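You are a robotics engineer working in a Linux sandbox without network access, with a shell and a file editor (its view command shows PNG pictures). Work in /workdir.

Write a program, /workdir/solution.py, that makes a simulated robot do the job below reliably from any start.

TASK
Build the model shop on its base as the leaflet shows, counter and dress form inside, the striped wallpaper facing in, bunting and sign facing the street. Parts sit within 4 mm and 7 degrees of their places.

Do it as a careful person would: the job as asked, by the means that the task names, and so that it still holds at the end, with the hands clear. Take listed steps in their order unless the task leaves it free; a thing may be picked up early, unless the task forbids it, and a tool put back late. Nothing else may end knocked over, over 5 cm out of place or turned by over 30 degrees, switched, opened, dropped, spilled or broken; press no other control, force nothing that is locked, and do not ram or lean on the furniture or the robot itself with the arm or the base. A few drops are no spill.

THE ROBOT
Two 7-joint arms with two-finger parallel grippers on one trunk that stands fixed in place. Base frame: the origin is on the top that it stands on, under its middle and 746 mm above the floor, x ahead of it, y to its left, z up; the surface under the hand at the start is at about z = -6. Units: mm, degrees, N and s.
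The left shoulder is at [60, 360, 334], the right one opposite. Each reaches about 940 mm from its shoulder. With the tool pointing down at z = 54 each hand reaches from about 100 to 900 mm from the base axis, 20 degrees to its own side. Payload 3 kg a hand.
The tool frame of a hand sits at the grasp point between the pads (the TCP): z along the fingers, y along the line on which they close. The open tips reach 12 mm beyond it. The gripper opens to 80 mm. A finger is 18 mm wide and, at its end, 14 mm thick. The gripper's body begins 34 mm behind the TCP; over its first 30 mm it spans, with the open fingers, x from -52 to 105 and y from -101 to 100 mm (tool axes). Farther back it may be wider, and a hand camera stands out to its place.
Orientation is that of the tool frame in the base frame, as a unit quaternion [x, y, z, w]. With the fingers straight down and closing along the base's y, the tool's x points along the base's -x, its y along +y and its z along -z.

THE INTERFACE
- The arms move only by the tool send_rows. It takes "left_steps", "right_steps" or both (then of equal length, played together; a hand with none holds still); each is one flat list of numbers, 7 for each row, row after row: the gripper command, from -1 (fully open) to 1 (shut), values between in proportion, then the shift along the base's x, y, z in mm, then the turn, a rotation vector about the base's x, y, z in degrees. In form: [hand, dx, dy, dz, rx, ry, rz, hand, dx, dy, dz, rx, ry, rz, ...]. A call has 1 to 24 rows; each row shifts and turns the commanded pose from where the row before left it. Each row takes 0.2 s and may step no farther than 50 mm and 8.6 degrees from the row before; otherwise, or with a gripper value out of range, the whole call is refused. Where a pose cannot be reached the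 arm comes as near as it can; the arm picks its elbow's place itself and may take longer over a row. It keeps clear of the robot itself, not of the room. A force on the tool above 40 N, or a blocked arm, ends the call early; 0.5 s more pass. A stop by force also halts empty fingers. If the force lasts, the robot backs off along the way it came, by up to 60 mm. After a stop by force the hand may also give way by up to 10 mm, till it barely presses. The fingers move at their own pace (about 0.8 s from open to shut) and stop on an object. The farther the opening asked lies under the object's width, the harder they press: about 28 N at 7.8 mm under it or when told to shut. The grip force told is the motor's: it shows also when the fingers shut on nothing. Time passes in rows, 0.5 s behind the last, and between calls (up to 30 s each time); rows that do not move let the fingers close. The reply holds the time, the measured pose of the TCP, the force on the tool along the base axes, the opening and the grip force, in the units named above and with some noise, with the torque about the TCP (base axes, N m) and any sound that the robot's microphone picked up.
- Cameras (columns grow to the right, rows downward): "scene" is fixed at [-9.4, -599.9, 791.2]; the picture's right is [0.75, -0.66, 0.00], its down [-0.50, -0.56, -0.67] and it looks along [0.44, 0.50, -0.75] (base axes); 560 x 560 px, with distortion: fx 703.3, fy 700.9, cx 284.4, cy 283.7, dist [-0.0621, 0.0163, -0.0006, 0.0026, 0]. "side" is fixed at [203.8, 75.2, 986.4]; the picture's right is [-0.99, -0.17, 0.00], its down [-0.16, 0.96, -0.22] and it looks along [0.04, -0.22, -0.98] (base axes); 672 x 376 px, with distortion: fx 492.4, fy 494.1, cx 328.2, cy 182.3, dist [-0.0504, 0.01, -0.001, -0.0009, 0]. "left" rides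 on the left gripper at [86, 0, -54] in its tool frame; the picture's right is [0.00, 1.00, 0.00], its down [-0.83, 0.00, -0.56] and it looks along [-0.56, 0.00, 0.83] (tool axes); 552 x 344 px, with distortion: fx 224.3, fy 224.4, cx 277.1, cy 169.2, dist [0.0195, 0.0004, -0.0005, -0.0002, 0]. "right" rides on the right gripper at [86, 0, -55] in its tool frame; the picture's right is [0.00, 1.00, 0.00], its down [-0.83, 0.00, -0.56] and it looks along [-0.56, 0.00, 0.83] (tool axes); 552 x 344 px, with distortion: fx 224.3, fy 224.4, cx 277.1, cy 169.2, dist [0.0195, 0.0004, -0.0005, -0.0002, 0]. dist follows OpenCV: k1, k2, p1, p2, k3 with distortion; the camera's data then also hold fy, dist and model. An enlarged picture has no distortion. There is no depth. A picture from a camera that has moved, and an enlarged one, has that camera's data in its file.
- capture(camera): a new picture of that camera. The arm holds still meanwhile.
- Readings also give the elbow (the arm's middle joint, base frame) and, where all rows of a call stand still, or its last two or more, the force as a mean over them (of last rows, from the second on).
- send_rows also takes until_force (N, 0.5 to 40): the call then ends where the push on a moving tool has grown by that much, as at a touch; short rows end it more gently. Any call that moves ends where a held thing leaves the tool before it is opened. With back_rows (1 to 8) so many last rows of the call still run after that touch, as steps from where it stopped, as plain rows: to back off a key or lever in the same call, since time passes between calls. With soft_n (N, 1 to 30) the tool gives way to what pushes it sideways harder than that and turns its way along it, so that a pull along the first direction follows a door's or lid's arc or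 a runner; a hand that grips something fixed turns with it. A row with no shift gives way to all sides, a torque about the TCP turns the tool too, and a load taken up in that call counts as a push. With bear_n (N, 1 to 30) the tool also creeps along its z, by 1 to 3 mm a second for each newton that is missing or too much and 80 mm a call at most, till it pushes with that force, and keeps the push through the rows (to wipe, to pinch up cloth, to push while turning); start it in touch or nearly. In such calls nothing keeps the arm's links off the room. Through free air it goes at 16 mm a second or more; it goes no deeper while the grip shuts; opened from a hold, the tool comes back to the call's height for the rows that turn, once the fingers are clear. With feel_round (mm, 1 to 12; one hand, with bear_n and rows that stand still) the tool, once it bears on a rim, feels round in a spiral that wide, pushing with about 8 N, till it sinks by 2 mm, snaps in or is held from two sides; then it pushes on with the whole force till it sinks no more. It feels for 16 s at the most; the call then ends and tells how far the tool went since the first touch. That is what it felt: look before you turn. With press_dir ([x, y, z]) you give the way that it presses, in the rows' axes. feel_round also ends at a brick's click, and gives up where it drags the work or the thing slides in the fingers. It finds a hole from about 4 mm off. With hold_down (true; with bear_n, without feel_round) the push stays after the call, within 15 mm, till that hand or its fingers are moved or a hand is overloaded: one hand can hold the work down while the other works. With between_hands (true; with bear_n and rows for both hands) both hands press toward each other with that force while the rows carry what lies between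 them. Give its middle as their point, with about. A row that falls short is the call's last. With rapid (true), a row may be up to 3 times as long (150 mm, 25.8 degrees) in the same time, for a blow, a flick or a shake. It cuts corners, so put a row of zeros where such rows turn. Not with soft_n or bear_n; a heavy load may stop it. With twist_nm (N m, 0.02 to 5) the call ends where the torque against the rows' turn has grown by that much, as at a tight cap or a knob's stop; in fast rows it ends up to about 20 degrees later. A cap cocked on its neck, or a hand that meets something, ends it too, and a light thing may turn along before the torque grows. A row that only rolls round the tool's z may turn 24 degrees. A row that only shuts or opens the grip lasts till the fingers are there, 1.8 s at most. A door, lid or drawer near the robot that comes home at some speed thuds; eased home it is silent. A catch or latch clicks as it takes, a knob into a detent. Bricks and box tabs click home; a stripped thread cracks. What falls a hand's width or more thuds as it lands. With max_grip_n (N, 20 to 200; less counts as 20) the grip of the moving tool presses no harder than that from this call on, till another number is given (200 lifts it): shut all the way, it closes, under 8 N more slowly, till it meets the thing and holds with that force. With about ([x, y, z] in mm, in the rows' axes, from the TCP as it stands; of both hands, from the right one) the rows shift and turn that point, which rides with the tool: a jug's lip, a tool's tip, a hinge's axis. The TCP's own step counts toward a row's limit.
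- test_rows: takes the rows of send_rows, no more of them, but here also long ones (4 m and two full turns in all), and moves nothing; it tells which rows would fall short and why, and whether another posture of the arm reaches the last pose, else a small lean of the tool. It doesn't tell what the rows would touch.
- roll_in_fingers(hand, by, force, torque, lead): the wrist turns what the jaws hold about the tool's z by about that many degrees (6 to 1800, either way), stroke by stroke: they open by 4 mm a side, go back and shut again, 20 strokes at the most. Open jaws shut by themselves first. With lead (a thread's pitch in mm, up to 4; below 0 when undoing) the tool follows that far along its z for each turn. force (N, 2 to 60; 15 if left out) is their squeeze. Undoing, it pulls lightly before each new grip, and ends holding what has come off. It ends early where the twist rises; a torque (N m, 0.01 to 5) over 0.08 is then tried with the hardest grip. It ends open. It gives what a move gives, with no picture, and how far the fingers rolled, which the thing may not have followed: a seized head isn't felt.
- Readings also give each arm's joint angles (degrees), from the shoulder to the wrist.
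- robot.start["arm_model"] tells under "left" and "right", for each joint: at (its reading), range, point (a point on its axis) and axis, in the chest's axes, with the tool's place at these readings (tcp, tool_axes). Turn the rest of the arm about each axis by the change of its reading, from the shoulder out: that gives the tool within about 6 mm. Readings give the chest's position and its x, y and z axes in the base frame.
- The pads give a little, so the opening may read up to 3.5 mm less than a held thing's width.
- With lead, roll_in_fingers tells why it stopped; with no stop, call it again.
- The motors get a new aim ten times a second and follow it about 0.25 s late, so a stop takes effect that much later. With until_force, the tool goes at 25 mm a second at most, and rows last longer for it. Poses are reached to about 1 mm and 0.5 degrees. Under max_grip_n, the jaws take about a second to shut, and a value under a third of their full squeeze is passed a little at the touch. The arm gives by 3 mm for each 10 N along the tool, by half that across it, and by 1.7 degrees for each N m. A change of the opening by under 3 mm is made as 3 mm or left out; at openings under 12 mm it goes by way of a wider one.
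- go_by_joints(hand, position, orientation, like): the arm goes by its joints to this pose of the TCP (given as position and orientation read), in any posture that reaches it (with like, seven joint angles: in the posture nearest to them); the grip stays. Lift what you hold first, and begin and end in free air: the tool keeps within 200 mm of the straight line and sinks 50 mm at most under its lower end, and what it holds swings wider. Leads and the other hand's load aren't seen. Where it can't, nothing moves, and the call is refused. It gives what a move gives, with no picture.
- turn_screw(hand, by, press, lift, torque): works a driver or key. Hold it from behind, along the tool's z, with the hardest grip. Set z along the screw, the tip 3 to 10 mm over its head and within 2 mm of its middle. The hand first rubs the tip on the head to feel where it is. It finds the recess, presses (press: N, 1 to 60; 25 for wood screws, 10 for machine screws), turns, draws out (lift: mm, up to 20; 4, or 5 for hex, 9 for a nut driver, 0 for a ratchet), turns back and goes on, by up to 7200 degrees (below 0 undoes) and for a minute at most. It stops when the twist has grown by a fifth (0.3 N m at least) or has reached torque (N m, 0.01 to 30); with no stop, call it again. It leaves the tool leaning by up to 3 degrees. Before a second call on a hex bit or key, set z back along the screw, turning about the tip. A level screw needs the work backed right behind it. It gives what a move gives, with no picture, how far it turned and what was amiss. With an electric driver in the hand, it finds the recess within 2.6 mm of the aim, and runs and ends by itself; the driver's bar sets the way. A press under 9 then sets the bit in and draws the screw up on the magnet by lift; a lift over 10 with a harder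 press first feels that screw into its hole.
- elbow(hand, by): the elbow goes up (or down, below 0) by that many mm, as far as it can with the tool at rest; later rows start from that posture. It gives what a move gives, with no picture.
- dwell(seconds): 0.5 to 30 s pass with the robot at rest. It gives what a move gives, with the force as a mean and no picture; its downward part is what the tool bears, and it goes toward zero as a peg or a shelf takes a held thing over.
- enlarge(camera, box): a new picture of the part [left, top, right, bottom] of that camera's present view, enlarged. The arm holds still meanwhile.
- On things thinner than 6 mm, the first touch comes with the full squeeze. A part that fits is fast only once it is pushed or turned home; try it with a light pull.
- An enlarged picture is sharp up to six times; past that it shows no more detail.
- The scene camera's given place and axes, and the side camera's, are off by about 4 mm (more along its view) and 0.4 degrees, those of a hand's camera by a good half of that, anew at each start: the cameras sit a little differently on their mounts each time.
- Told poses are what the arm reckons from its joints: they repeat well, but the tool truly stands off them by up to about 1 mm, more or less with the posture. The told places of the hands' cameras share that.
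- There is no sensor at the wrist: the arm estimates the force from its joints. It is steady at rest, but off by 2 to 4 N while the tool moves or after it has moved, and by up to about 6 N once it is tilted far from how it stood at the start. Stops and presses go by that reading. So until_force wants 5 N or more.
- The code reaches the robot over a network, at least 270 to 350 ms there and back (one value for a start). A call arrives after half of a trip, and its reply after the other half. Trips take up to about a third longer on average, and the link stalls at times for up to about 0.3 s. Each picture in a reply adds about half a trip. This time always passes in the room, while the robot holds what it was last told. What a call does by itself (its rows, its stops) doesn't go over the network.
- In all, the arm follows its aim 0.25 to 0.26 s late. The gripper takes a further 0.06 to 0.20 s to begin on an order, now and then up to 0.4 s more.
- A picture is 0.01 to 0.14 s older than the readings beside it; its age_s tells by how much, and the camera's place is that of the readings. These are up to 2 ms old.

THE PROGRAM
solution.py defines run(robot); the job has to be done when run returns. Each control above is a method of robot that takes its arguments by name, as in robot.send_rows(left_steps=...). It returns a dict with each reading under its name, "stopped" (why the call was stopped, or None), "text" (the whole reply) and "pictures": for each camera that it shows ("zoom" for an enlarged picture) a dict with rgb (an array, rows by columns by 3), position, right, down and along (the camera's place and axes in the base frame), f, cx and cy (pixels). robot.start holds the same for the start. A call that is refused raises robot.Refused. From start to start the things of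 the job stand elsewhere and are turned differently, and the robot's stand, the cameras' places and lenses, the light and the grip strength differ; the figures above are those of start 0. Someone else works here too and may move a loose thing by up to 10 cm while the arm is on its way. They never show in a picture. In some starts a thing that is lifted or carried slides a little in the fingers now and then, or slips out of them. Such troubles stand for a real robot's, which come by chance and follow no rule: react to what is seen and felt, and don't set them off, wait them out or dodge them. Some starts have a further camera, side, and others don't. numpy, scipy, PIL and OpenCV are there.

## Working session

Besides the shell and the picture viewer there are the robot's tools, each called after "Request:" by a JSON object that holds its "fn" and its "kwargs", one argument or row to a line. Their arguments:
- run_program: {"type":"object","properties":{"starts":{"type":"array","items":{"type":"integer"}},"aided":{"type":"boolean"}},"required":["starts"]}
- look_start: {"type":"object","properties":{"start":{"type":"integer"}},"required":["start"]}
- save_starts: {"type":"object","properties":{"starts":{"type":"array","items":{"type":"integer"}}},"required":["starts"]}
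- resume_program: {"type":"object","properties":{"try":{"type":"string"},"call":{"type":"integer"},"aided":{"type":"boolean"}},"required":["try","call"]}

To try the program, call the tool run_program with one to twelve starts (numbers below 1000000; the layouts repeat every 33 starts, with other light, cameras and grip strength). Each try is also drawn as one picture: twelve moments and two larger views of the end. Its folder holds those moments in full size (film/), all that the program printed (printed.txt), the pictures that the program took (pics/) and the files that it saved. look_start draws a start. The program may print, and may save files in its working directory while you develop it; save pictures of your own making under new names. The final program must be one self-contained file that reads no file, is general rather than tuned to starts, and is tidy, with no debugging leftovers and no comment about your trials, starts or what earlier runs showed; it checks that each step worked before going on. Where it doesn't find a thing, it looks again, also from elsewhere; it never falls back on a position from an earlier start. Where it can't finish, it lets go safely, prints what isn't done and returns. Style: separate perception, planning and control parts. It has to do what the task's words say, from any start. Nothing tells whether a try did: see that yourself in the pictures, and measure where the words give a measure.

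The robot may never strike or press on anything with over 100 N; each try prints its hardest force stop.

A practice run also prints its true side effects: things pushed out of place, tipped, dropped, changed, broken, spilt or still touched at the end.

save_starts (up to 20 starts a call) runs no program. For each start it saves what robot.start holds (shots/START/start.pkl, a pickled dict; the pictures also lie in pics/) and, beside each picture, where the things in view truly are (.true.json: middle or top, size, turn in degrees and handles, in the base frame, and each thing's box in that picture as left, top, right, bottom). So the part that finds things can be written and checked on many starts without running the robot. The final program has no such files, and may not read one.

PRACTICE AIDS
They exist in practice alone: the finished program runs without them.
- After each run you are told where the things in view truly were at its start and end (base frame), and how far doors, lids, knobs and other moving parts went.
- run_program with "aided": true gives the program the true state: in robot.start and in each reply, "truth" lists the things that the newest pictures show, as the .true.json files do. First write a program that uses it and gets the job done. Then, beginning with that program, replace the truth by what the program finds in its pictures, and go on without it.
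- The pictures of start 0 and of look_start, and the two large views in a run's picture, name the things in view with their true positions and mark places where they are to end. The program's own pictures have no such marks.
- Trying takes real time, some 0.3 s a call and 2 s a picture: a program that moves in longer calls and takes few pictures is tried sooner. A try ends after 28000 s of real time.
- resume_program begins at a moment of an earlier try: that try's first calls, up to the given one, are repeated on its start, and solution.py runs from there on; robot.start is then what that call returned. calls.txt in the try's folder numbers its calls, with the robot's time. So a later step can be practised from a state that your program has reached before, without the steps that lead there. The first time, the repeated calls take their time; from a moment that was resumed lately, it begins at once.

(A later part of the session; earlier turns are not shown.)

```bash
cd /workdir; ls runs | tail -12; ls runs/073_start234; cat runs/073_start234/printed.txt; cat runs/073_start234/calls.txt | cut -c1-200 | tail -70
```

```text
071_start203
071_start207
072_start203
072_start205
072_start210
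072_start216
073_start233
073_start234
073_start235
073_start236
073_start237
073_start238
calls.txt
film
film.png
pics
printed.txt
solution.py
Not done, since no hand has a way to move the counter. Not seated: counter, stand, dress form, long wall, left wall, right wall, window, gate, roof, chimney, sign, lamp, left pot, middle pot.
57 85.4 s enlarge
58 89.7 s go_by_joints
59 90.0 s enlarge
60 94.9 s go_by_joints
61 97.5 s go_by_joints
62 99.7 s go_by_joints
63 101.9 s go_by_joints
64 102.2 s enlarge
65 104.2 s go_by_joints
66 104.5 s enlarge
67 107.1 s go_by_joints
68 107.4 s enlarge
69 109.8 s go_by_joints
70 110.2 s enlarge
71 114.0 s go_by_joints
72 117.7 s go_by_joints
73 118.0 s enlarge
74 120.8 s go_by_joints
75 121.1 s enlarge
76 153.7 s go_by_joints
77 155.9 s go_by_joints
78 158.3 s go_by_joints
79 160.6 s go_by_joints
80 160.9 s enlarge
81 164.4 s go_by_joints
82 164.7 s enlarge
83 168.6 s go_by_joints
84 168.9 s enlarge
85 198.6 s go_by_joints
86 201.1 s go_by_joints
87 202.8 s go_by_joints
88 203.1 s enlarge
89 206.2 s go_by_joints
90 206.5 s enlarge
91 211.4 s go_by_joints
92 213.0 s go_by_joints
93 213.3 s enlarge
94 224.9 s send_rows
95 226.9 s go_by_joints
96 228.9 s go_by_joints
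97 230.9 s go_by_joints
98 231.3 s test_rows
99 231.6 s enlarge
100 233.7 s send_rows
101 234.0 s enlarge
102 236.5 s send_rows
103 236.8 s enlarge
104 238.3 s send_rows
105 240.0 s send_rows
106 241.6 s send_rows
107 243.8 s send_rows
108 246.0 s go_by_joints
109 248.2 s go_by_joints
110 249.6 s go_by_joints
111 249.9 s enlarge
112 250.3 s enlarge
113 253.1 s go_by_joints
114 253.4 s enlarge
115 256.9 s go_by_joints
116 259.4 s go_by_joints
117 259.7 s enlarge
118 262.9 s go_by_joints
119 264.9 s go_by_joints
120 267.4 s go_by_joints
121 268.4 s send_rows
122 269.5 s send_rows
123 273.5 s go_by_joints
124 275.7 s go_by_joints
125 277.8 s go_by_joints
126 279.9 s go_by_joints
```

```bash
cd /workdir; wc -l dev/src/*.py solution.py; cat dev/src/80_job.py
```

```text
   140 dev/src/00_head.py
   182 dev/src/10_kit.py
   178 dev/src/20_world.py
    59 dev/src/30_picture.py
   245 dev/src/32_edges.py
   286 dev/src/34_find.py
    95 dev/src/36_table.py
    98 dev/src/40_kin.py
   156 dev/src/45_space.py
   459 dev/src/50_plan.py
   155 dev/src/60_rig.py
    81 dev/src/65_motion.py
   285 dev/src/70_eyes.py
   234 dev/src/75_hands.py
   186 dev/src/80_job.py
  2803 solution.py
  5642 total

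# =============================================================================
# The job
# =============================================================================

ATTEMPTS = 10
AWKWARD = 9.0


class Builder:
    """Decides what to do next, and what to do when a step goes wrong."""

    def __init__(self, robot):
        self.rig, self.world = Rig(robot), World()
        self.planner = Planner(self.world)
        self.mover = Mover(self.rig, self.world)
        self.eyes = Eyes(self.rig, self.world, self.planner, self.mover)
        self.hands = Hands(self.rig, self.world, self.planner, self.mover, self.eyes)

    def build(self):
        """Take the leaflet's steps in their order."""
        for hand in OTHER:
            self.mover.rise(hand, 380)
        self.insist(self.eyes.survey)
        parts = self.world.parts
        roof = parts.index(self.world.things["roof"])
        self.insist(self.fit, parts[0])
        with suppress(Trouble):
            self.insist(self.make_room)
        self.insist(self.empty_hands)
        for stage in (parts[:roof], parts[roof:]):
            for part in stage:
                self.insist(self.advance, part)
            self.insist(self.check, stage)

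    def finish(self):
        """Set down what a hand still holds, and take the hands clear."""
        with suppress(Trouble):
            self.insist(self.empty_hands)
        for hand in OTHER:
            with suppress(Trouble):
                self.mover.park(hand)

    def insist(self, step, *arguments):
        """Take a step again and again, each time after seeing what stood in its way."""
        trouble = None
        for _ in range(ATTEMPTS):
            try:
                self.hands.withdraw()
                if isinstance(trouble, Lost) and not getattr(trouble.thing, "hold", None):
                    self.eyes.search(trouble.thing)
                if isinstance(trouble, Blocked):
                    trouble.part.hold.setbacks += 1
                    self.eyes.inspect(trouble.part)
                step(*arguments)
                return
            except Trouble as caught:
                note("TROUBLE", caught)  #DBG
                trouble, access, self.hands.access = caught.with_traceback(None), self.hands.access, None
                if access and not isinstance(trouble, Dropped):
                    self.planner.mishaps.append((access.hand, access.target))
        raise trouble

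    def choose(self, plans, part):
        if not plans:
            raise Trouble(f"no hand has a way to move the {part.name}")
        return plans[0]

    def carry(self, part, plans):
        """Bring a part to the goal of the best plan."""
        plan = self.choose(plans, part)
        note("====", part.name, plan.place.hand, plan.cost, "lean", np.degrees(np.arcsin(-plan.grip[2, 0])), "to", plan.goal.support and plan.goal.support.name)  #DBG
        if not part.hold:
            self.hands.pick(part, plan)
        HOOK("carry", self, part, plan)  #DBG
        self.hands.put(part, plan)

    def slide(self, slide):
        """Clear a slide's way, slide the thing, and see where it and what it rubbed on have got to."""
        thing = slide.thing
        swept = Boxes(slide.way @ thing.box().poses, np.repeat(thing.box().halves, len(slide.way), 0))
        for part in slide.blockers:
            self.carry(part, self.planner.set_aside(part, swept))
        slide.blockers = []
        note("==== slide", thing.name, (slide.way[-1] - slide.way[0])[:2, 3], turn_between(slide.way[0], slide.way[-1])[2])  #DBG
        self.hands.slide(slide, self.choose(self.planner.pulls(slide), thing))
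        for board in (self.world.base, self.world.rack):
            if board is not thing and tool_gap(blocks([board]), thing.box(), slide.way).min() < 3:
                self.eyes.search(board)
        self.eyes.search(thing)
        if norm(thing.corners() - thing.box().moved(slide.way[0]).corners()).max() < 8:
            raise Trouble(f"the {thing.name} does not slide")

    def stopovers(self, part):
        """Ways to set a part down where it can be taken anew."""
        return self.planner.plans(part, self.world.berth(part)) if part.berth else self.planner.set_aside(part)

    def advance(self, last):
        """Seat the parts up to this one, and so again any earlier one that has come off."""
        parts = self.world.parts
        for part in parts[:parts.index(last) + 1]:
            if not (part.placed or part.hold):
                self.empty_hands()
            self.fit(part)

    def fit(self, part):
        """Seat a part: by way of a better place, or of the other hand, where it has to be taken differently."""
        bettered = False
        for _ in range(8):
            if part.placed:
                return
            plans = self.planner.plans(part, self.world.seat(part))
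            awkward = not plans or plans[0].cost > AWKWARD or part.hold and part.hold.setbacks > 1
            if awkward and not (bettered or part.carrier) and (ways := self.stopovers(part)):
                self.carry(part, ways)
                bettered = True
            elif plans:
                self.carry(part, plans)
            elif part.hold:
                self.regrip(part)
            elif part.tilt < 3 and (slide := self.planner.base_slide()):
                self.slide(slide)
            else:
                self.rescue(part)
        raise Trouble(f"the {part.name} does not get to its seat")

    def regrip(self, part):
        """Get a part out of a grip in which it cannot be stood up."""
        plans = self.planner.handovers(part)
        if plans and plans[0].cost < 2 * AWKWARD:
            note("==== handover", part.name, plans[0].pick.hand, plans[0].cost)  #DBG
            self.hands.hand_over(part, plans[0])
        else:
            note("==== rescue-lay", part.name)  #DBG
            self.hands.lay_down(part, self.choose(self.planner.lay_downs(part), part))
            self.eyes.search(part)

    def rescue(self, part):
        """Take up a part that cannot be taken as it should be, or draw it free where that fails."""
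        plans = self.planner.rescues(part) if part.tilt > 3 or part.shape is not ROOF else []
        if part.loose and (not plans or part.fumbles > 2) and (slide := self.planner.freeing_slide(part)):
            part.fumbles = 0
            self.slide(slide)
        elif plans:
            note("==== rescue", part.name, plans[0].pick.hand, plans[0].cost, plans[0].width, plans[0].grip[:3, 3].round())  #DBG
            part.fumbles += 1
            self.hands.pick(part, plans[0])
            part.fumbles = 0
        else:
            note("NOWAY")  #DBG
            raise Lost(part)

    def check(self, parts):
        """See that the parts are still seated, and seat again any that were found not to be."""
        self.advance(parts[-1])
        self.eyes.review(parts)

    def empty_hands(self):
        """Set down what the hands hold."""
        for part in filter(None, map(self.world.held, OTHER)):
            if ways := self.stopovers(part):
                self.carry(part, ways)
            else:
                self.hands.lay_down(part, self.choose(self.planner.lay_downs(part), part))

    def make_room(self):
        """Slide the base to where all seats are in reach, and clear away parts that the shop would hem in."""
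        self.empty_hands()
        if slide := self.planner.base_slide():
            self.slide(slide)
        for part in self.planner.hemmed_in():
            if ways := self.planner.set_aside(part):
                self.carry(part, ways)


def run(robot):
    robot = Spy(robot)  #DBG
    builder = Builder(robot)
    try:
        builder.build()
    except Trouble as trouble:
        HOOK("stuck", builder.eyes, [])  #DBG
        missing = ", ".join(part.name for part in builder.world.parts if not part.placed)
        print(f"Not done, since {trouble}. Not seated: {missing or 'none that is known of'}.")
    report(builder, robot)  #DBG
    builder.finish()
```

```bash
cd /workdir; cmp solution.py runs/073_start238/solution.py && echo "same as last tested build"; python3 -m py_compile solution.py && echo compiles; grep -nE 'DBG|HOOK|Spy|truth|open\(|pickle' solution.py | head; for n in 233 235 236 237 238; do echo "$n: printed=[$(cat runs/073_start$n/printed.txt)] last call: $(tail -1 runs/073_start$n/calls.txt)"; done; ls runs/073_start237/film
```

```text
same as last tested build
compiles
233: printed=[] last call: 869 1507.8 s go_by_joints
235: printed=[] last call: 552 953.2 s go_by_joints
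236: printed=[] last call: 712 1242.7 s go_by_joints
237: printed=[] last call: 677 1111.9 s go_by_joints
238: printed=[] last call: 653 1121.1 s go_by_joints
00_0s.png
01_22s.png
02_82s.png
03_109s.png
04_220s.png
05_276s.png
06_379s.png
07_467s.png
08_644s.png
09_793s.png
10_1029s.png
11_1112s.png
```

View /workdir/runs/073_start237/film.png

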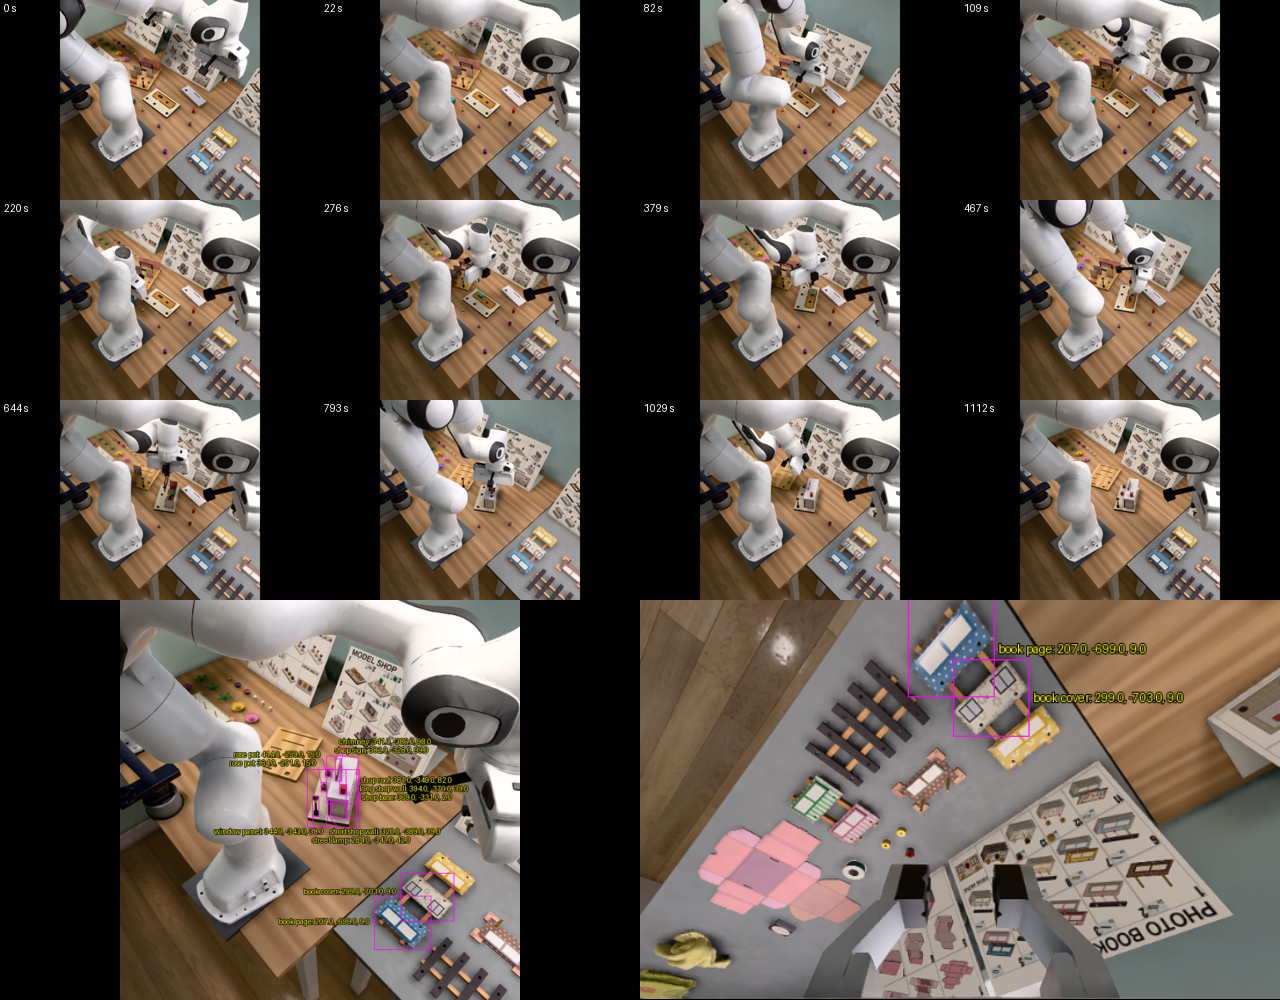

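View /workdir/runs/073_start234/film.png

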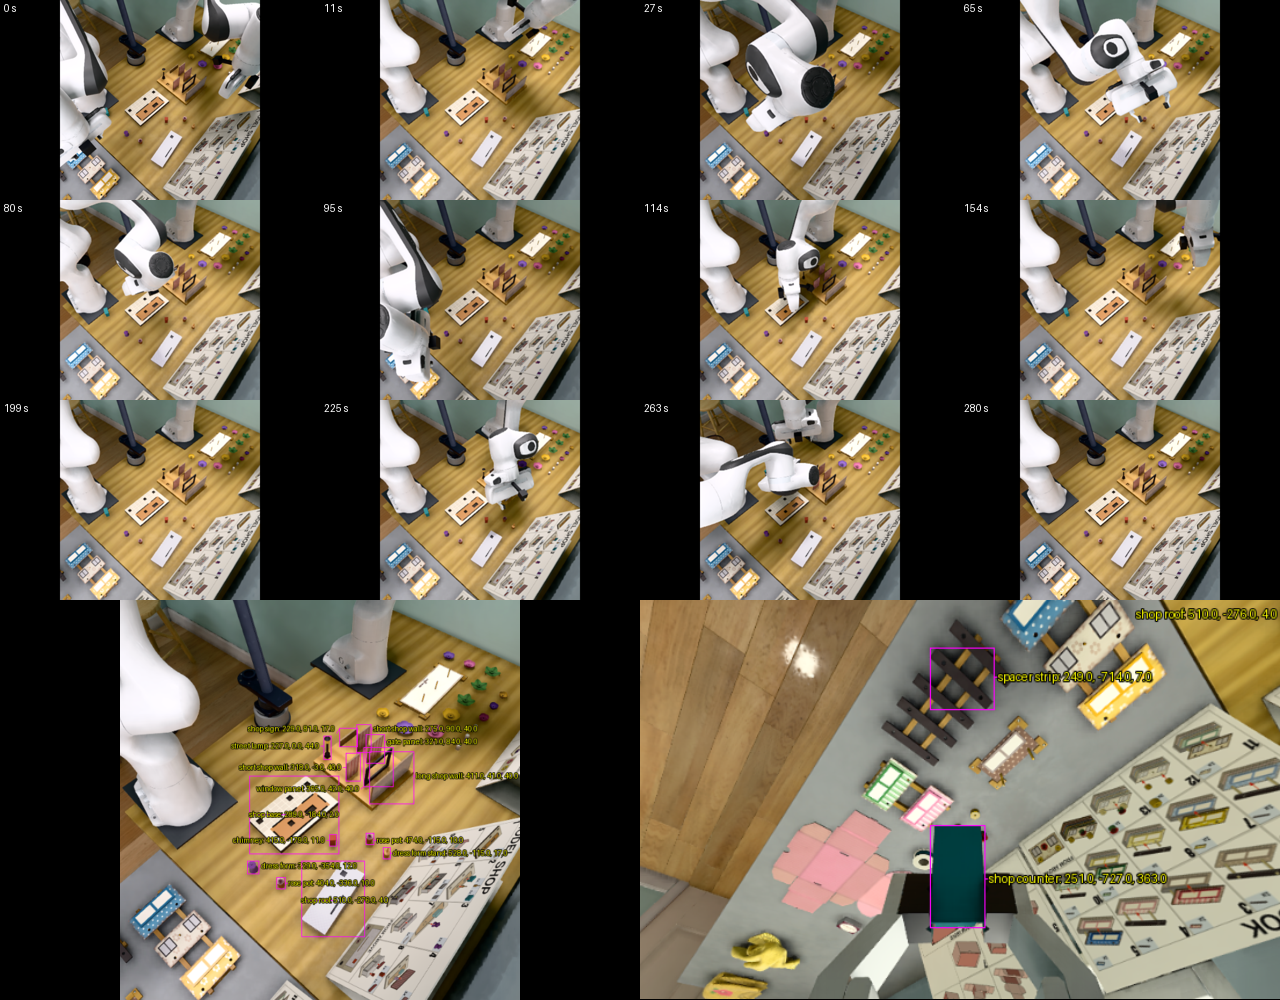

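```bash
cd /workdir; cmp solution.py tmp/clean73.py && printf 'def run(robot):\n    return\n' > solution.py
```

```text
(no output)
```

Request:
{"fn": "resume_program", "kwargs": {
  "try": "073_start234",
  "call": 1,
  "aided": true
}}

```text
start 234: the program ran to its end; ended at 2 s after 0 calls; force stops 0; side effects: none; picture: runs/074_start234/film.png
truly, at the start (base frame, mm): shop base middle [289.0, -184.0, 2.0], turned -91.0 degrees; shop counter middle [176.0, -349.0, 11.0], turned -24.0 degrees; dress form stand middle [528.0, -115.0, 17.0], turned -101.0 degrees; dress form middle [329.0, -354.0, 12.0], turned 114.0 degrees; long shop wall middle [411.0, 41.0, 40.0], turned -92.0 degrees; short shop wall middle [275.0, 90.0, 40.0], turned -92.0 degrees; short shop wall middle [318.0, -3.0, 40.0], turned -92.0 degrees; gate panel middle [321.0, 84.0, 40.0], turned -92.0 degrees; window panel middle [365.0, 42.0, 40.0], turned -92.0 degrees; shop roof middle [510.0, -276.0, 4.0], turned 100.0 degrees; shop sign middle [229.0, 81.0, 17.0], turned -92.0 degrees; chimney middle [415.0, -179.0, 11.0], turned -135.0 degrees; rose pot middle [404.0, -336.0, 10.0], turned -53.0 degrees; rose pot middle [474.0, -115.0, 10.0], turned 63.0 degrees; street lamp middle [227.0, 0.0, 44.0], turned -92.0 degrees; book page middle [433.0, -557.0, 9.0], turned -87.0 degrees
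truly, at the end (base frame, mm): shop base middle [289.0, -184.0, 2.0], turned -91.0 degrees; shop counter middle [176.0, -349.0, 11.0], turned -24.0 degrees; dress form stand middle [528.0, -115.0, 17.0], turned -101.0 degrees; dress form middle [329.0, -354.0, 12.0], turned 114.0 degrees; long shop wall middle [411.0, 41.0, 40.0], turned -92.0 degrees; short shop wall middle [275.0, 90.0, 40.0], turned -92.0 degrees; short shop wall middle [318.0, -3.0, 40.0], turned -92.0 degrees; gate panel middle [321.0, 84.0, 40.0], turned -92.0 degrees; window panel middle [365.0, 42.0, 40.0], turned -92.0 degrees; shop roof middle [510.0, -276.0, 4.0], turned 100.0 degrees; shop sign middle [229.0, 81.0, 17.0], turned -92.0 degrees; chimney middle [415.0, -179.0, 11.0], turned -135.0 degrees; rose pot middle [404.0, -336.0, 10.0], turned -53.0 degrees; rose pot middle [474.0, -115.0, 10.0], turned 63.0 degrees; street lamp middle [227.0, 0.0, 44.0], turned -92.0 degrees; book page middle [433.0, -557.0, 9.0], turned -87.0 degrees
```

```bash
cd /workdir; cp tmp/clean73.py solution.py; cmp solution.py runs/073_start238/solution.py && echo restored; cat dev/src/75_hands.py
```

```text
restored


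# =============================================================================
# Control: handling the parts
# =============================================================================

TOUCH = 6.0
PUSH = 12.0
SEATED = 2.5
# (x, y, height over a hole's rim) along a way down that circles, since the arm finds its aim to half a millimetre only.
SPIRAL = np.array([(1.5 * np.cos(0.9 * k), 1.5 * np.sin(0.9 * k), 1 - 0.17 * k) for k in range(21)]
                  + [(0, 0, -3), (0, 0, -4)])
# How far beside a hole a part is aimed, try after try.
AIMS = np.array([(0, 0), (0, 0), (0, 0), (1, 0), (-0.7, 0.7), (-0.7, -0.7)])


def require_grip(part, grip):
    """Check that a part is still held as it was planned for."""
    slip = part.hold.pose @ grip
    if norm(slip[:3, 3]) > 6 or norm(turn_between(np.eye(4), slip)) > 6:
        raise Trouble(f"the {part.name} has slid in the fingers")


class Insertion:
    """Brings a held part from above its goal down into it."""

    def __init__(self, hands, part, plan):
        self.rig, self.mover, self.eyes = hands.rig, hands.mover, hands.eyes
        self.part, self.plan, self.hand, self.goal = part, plan, plan.place.hand, plan.goal
        self.board = self.goal.support and hands.world.board_under(self.goal.support)
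        clutter, _ = hands.planner.surroundings(part)
        self.blind = not part.shape.flat and blindness(self.tool_at(0), self.goal.pose(), clutter)

    def tool_at(self, height, beside=(0, 0)):
        """The tool's pose that puts the part this high over its goal."""
        return self.goal.pose() @ pose(*beside, height, rz=self.plan.turn) @ inverse(self.part.hold.pose)

    def height(self):
        self.mover.check_load(self.hand)
        return (self.part.pose - self.goal.pose())[2, 3]

    def look(self, reaches, from_side):
        """See how the part sits in the fingers, and where its goal is."""
        self.mover.check_load(self.hand)
        picture = self.rig.look(self.hand, self.part.corners(12))
        sure = self.eyes.check_hold(self.part, picture, reaches)
        if self.board:
            self.eyes.sight(self.hand, self.board, reaches, [picture])
        if from_side or not (sure or self.part.shape.flat):
            self.eyes.inspect(self.part, self.board)
        require_grip(self.part, self.plan.grip)

    def line_up(self):
        """Bring the part straight over its goal; gives the tool's pose there."""
        self.look(WIDE, from_side=not self.board)
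        self.rig.require_reach(self.hand, self.tool_at(0))
        self.rig.move(self.hand, self.tool_at(self.height(), (0, self.goal.sidestep)))
        return self.tool_at(self.height())

    def lower(self):
        """Bring the part down, and try it on its hole until it is home."""
        rig, hand, goal = self.rig, self.hand, self.goal
        for gap, step in ((25, 5), (5, 2.5)):
            if rig.move(hand, self.tool_at(goal.entry + gap, (0, goal.sidestep)), step, 8):
                note("blocked at", self.height())  #DBG
                raise Blocked(self.part)
        for count, beside in enumerate(AIMS if self.board else AIMS[:1]):
            if count:
                puzzling = abs(self.height() - goal.entry) > SEATED
                rig.move(hand, shifted(rig.aim[hand], (goal.entry + 3) * UP), 2.5)
                self.look(WIDE, from_side=puzzling or count % 2 == 0)
            else:
                self.look(NARROW, from_side=self.board and self.blind)
            self.push(beside, circling=count > 0 and self.part.shape is not FORM)
            note("pushed", count, TOUCH, self.height(), (inverse(goal.pose(0)) @ self.part.pose)[:2, 3], "lever", round(leverage(rig.joints(hand))))  #DBG
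            if abs(self.height()) < SEATED * (1 if self.board else 2):
                return
        raise Blocked(self.part)

    def push(self, beside, circling):
        """Come down until the part touches, and go on for as long as it sinks; firmly once it has entered."""
        rig, hand, entry = self.rig, self.hand, self.goal.entry
        rig.move(hand, self.tool_at(entry + 3, beside), 2, 8)
        if not (circling and rig.follow(hand, [self.tool_at(entry + at[2], beside + at[:2]) for at in SPIRAL], 14)):
            rig.move(hand, self.tool_at(-4, beside), 1, TOUCH)
        before = np.inf
        while 1 < (height := self.height()) < before - 0.8:
            note("  goon", height)  #DBG
            rig.move(hand, shifted(rig.aim[hand], -(height + 5) * UP), 1, PUSH if height < entry - SEATED else TOUCH)
            before = height


class Hands:
    """Takes parts up, puts them down and slides things over the table."""

    def __init__(self, rig, world, planner, mover, eyes):
        self.rig, self.world, self.planner, self.mover, self.eyes = rig, world, planner, mover, eyes
        self.way_out, self.access = {}, None

    def arrive(self, access):
        """Take a hand to the beginning of its straight way."""
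        self.access = access
        self.mover.park(OTHER[access.hand], access.rest, [access.above])
        self.mover.go(access.hand, access.above)
        self.way_out[access.hand] = self.rig.aim[access.hand]

    def withdraw(self):
        """Take a hand that is at the work back, the way it came."""
        while self.way_out:
            hand, above = self.way_out.popitem()
            start = self.rig.aim[hand]
            way = (above - start)[:3, 3]
            self.rig.move(hand, shifted(start, unit(way) * min(norm(way), 15)), step=4)
            self.rig.move(hand, shifted(start, way), step=20)
            self.mover.check_load(hand)

    def let_go(self, hand, width):
        self.rig.set_opening(hand, width + RELEASE_SPARE)
        if part := self.world.held(hand):
            part.hold = None

    def approach(self, part, plan):
        """Bring the fingers down to a part, looking at it on the way; at last gently, as they may meet the table."""
        rig, hand = self.rig, plan.pick.hand
        rig.set_opening(hand, plan.width + plan.spare)
        self.arrive(plan.pick)
        rig.require_reach(hand, part.pose @ plan.grip)
        pictures = [self.eyes.sight(hand, part, WIDE)]
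        for height, touch in ((40, None), (3, 8)):
            if rig.move(hand, shifted(part.pose @ plan.grip, unit(plan.pick.lift) * height), 20, touch):
                raise Lost(part)
            if part.carrier:
                pictures.append(rig.look(hand, part.corners(6)))
            pictures.append(self.eyes.sight(hand, part, WIDE[1:], pictures[-1:]))
        rig.move(hand, part.pose @ plan.grip, 1.2, 8)

    def touch_down(self, hand):
        self.rig.move(hand, shifted(self.rig.aim[hand], -10 * UP), 1, TOUCH)

    def shut(self, part, plan):
        """Close the fingers on a part; gives how it is then held."""
        hand = plan.pick.hand
        width = self.rig.set_opening(hand, 0)
        note("shut", width, plan.width, self.rig.force(hand))  #DBG
        if not max(0 if part.shape.round else 0.6 * plan.width - 2, EMPTY_WIDTH) < width < plan.width + 2:
            self.let_go(hand, max(width, plan.width))
            raise Lost(part)
        return Hold(hand, inverse(self.rig.pose(hand)) @ part.pose, plan.width, part.pose)

    def pick(self, part, plan):
        """Take a part up."""
        self.approach(part, plan)
        if part.lies_flat:
            self.touch_down(plan.pick.hand)
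        part.hold, part.carrier = self.shut(part, plan), None
        note("lift")  #DBG
        self.withdraw()

    def hand_over(self, part, plan):
        """Let the other hand take a held part."""
        rig, giver, taker, before = self.rig, part.hold.hand, plan.pick.hand, copy.copy(part.hold)
        rig.set_opening(taker, plan.width + PICK_SPARE)
        self.mover.park(taker)
        self.mover.rise(giver, 240)
        self.mover.go(giver, plan.pick.rest)
        swing = 90 if part.shape.flat else 30
        self.eyes.inspect(part, swings=sorted(range(-swing, swing + 1, 15), key=abs))
        require_grip(part, inverse(before.pose))
        self.arrive(plan.pick)
        rig.require_reach(taker, part.pose @ plan.grip)
        for back in (70, 30, 0):
            if rig.move(taker, part.pose @ plan.grip @ pose(z=-back), 5, 8):
                raise Trouble(f"the {taker} hand meets the {part.name} too early")
            self.mover.check_load(giver)
            self.eyes.refit_hold(part, rig.pose(giver), [rig.look(taker, part.corners(12))], (1, 1, 1, 1, 3, 1), WIDE)
        rig.move(taker, part.pose @ plan.grip, 2, 8)
        part.hold = replace(self.shut(part, plan), taken=np.eye(4))
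        self.let_go(giver, before.width)
        self.way_out = {giver: rig.aim[giver] @ pose(z=-STANDOFF)}
        self.withdraw()

    def put(self, part, plan):
        """Lower a held part onto its goal, and let it go once it is home."""
        hand, goal, insertion = plan.place.hand, plan.goal, Insertion(self, part, plan)
        self.arrive(plan.place)
        self.way_out[hand] = insertion.line_up()
        insertion.lower()
        if isinstance(insertion.board, Part):
            self.centre(hand, insertion.board)
        self.let_go(hand, plan.width)
        self.world.move(part, goal.pose(0 if part.shape.round else plan.turn))
        part.carrier = goal.support and goal.support.name
        self.withdraw()
        self.eyes.sight(hand, part, WIDE)
        self.eyes.confirm(part, [self.rig.look(hand, part.corners(8))])

    def lay_down(self, part, access):
        """Lower a held part until it touches the table, and let it go."""
        hand, width = access.hand, part.hold.width
        self.arrive(access)
        self.rig.require_reach(hand, access.target)
        if not self.rig.move(hand, shifted(access.target, 10 * UP), 5, 8):
            self.rig.move(hand, shifted(access.target, -4 * UP), 1.5, TOUCH)
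        self.mover.check_load(hand)
        self.let_go(hand, width)
        self.withdraw()

    def centre(self, hand, roof):
        """Draw the roof back over its seat by the part in hand, since the walls sway in their slots."""
        self.eyes.sight(hand, roof, WIDE)
        seat = self.world.seated_pose(roof)
        home = slid(roof.pose, *(seat - roof.pose)[:2, 3], turn_between(roof.pose, seat)[2])
        note("centre", (home - roof.pose)[:2, 3], turn_between(roof.pose, home)[2])  #DBG
        self.rig.move(hand, home @ inverse(roof.pose) @ self.rig.aim[hand], 1, TOUCH)
        self.world.move(roof, home)

    def slide(self, slide, plan):
        """Draw a thing along its way, by a handle or else with the finger tips pressed on its top."""
        rig, hand, thing, handle = self.rig, plan.pick.hand, slide.thing, slide.handle
        self.approach(handle or thing, plan)
        if handle:
            self.shut(handle, plan)
        else:
            self.touch_down(hand)
        start = rig.aim[hand]
        lift = (self.way_out[hand] - start)[2, 3] * UP
        for T in slide.way[1:]:
            if rig.move(hand, T @ inverse(slide.way[0]) @ start, 5, touch=handle and 20, bear=None if handle else 7):
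                break
        self.world.move(thing, shifted(rig.aim[hand], (start - rig.aim[hand])[2, 3] * UP) @ inverse(start) @ thing.pose)
        self.let_go(hand, plan.width)
        self.way_out[hand] = shifted(rig.aim[hand], lift)
        self.withdraw()
```

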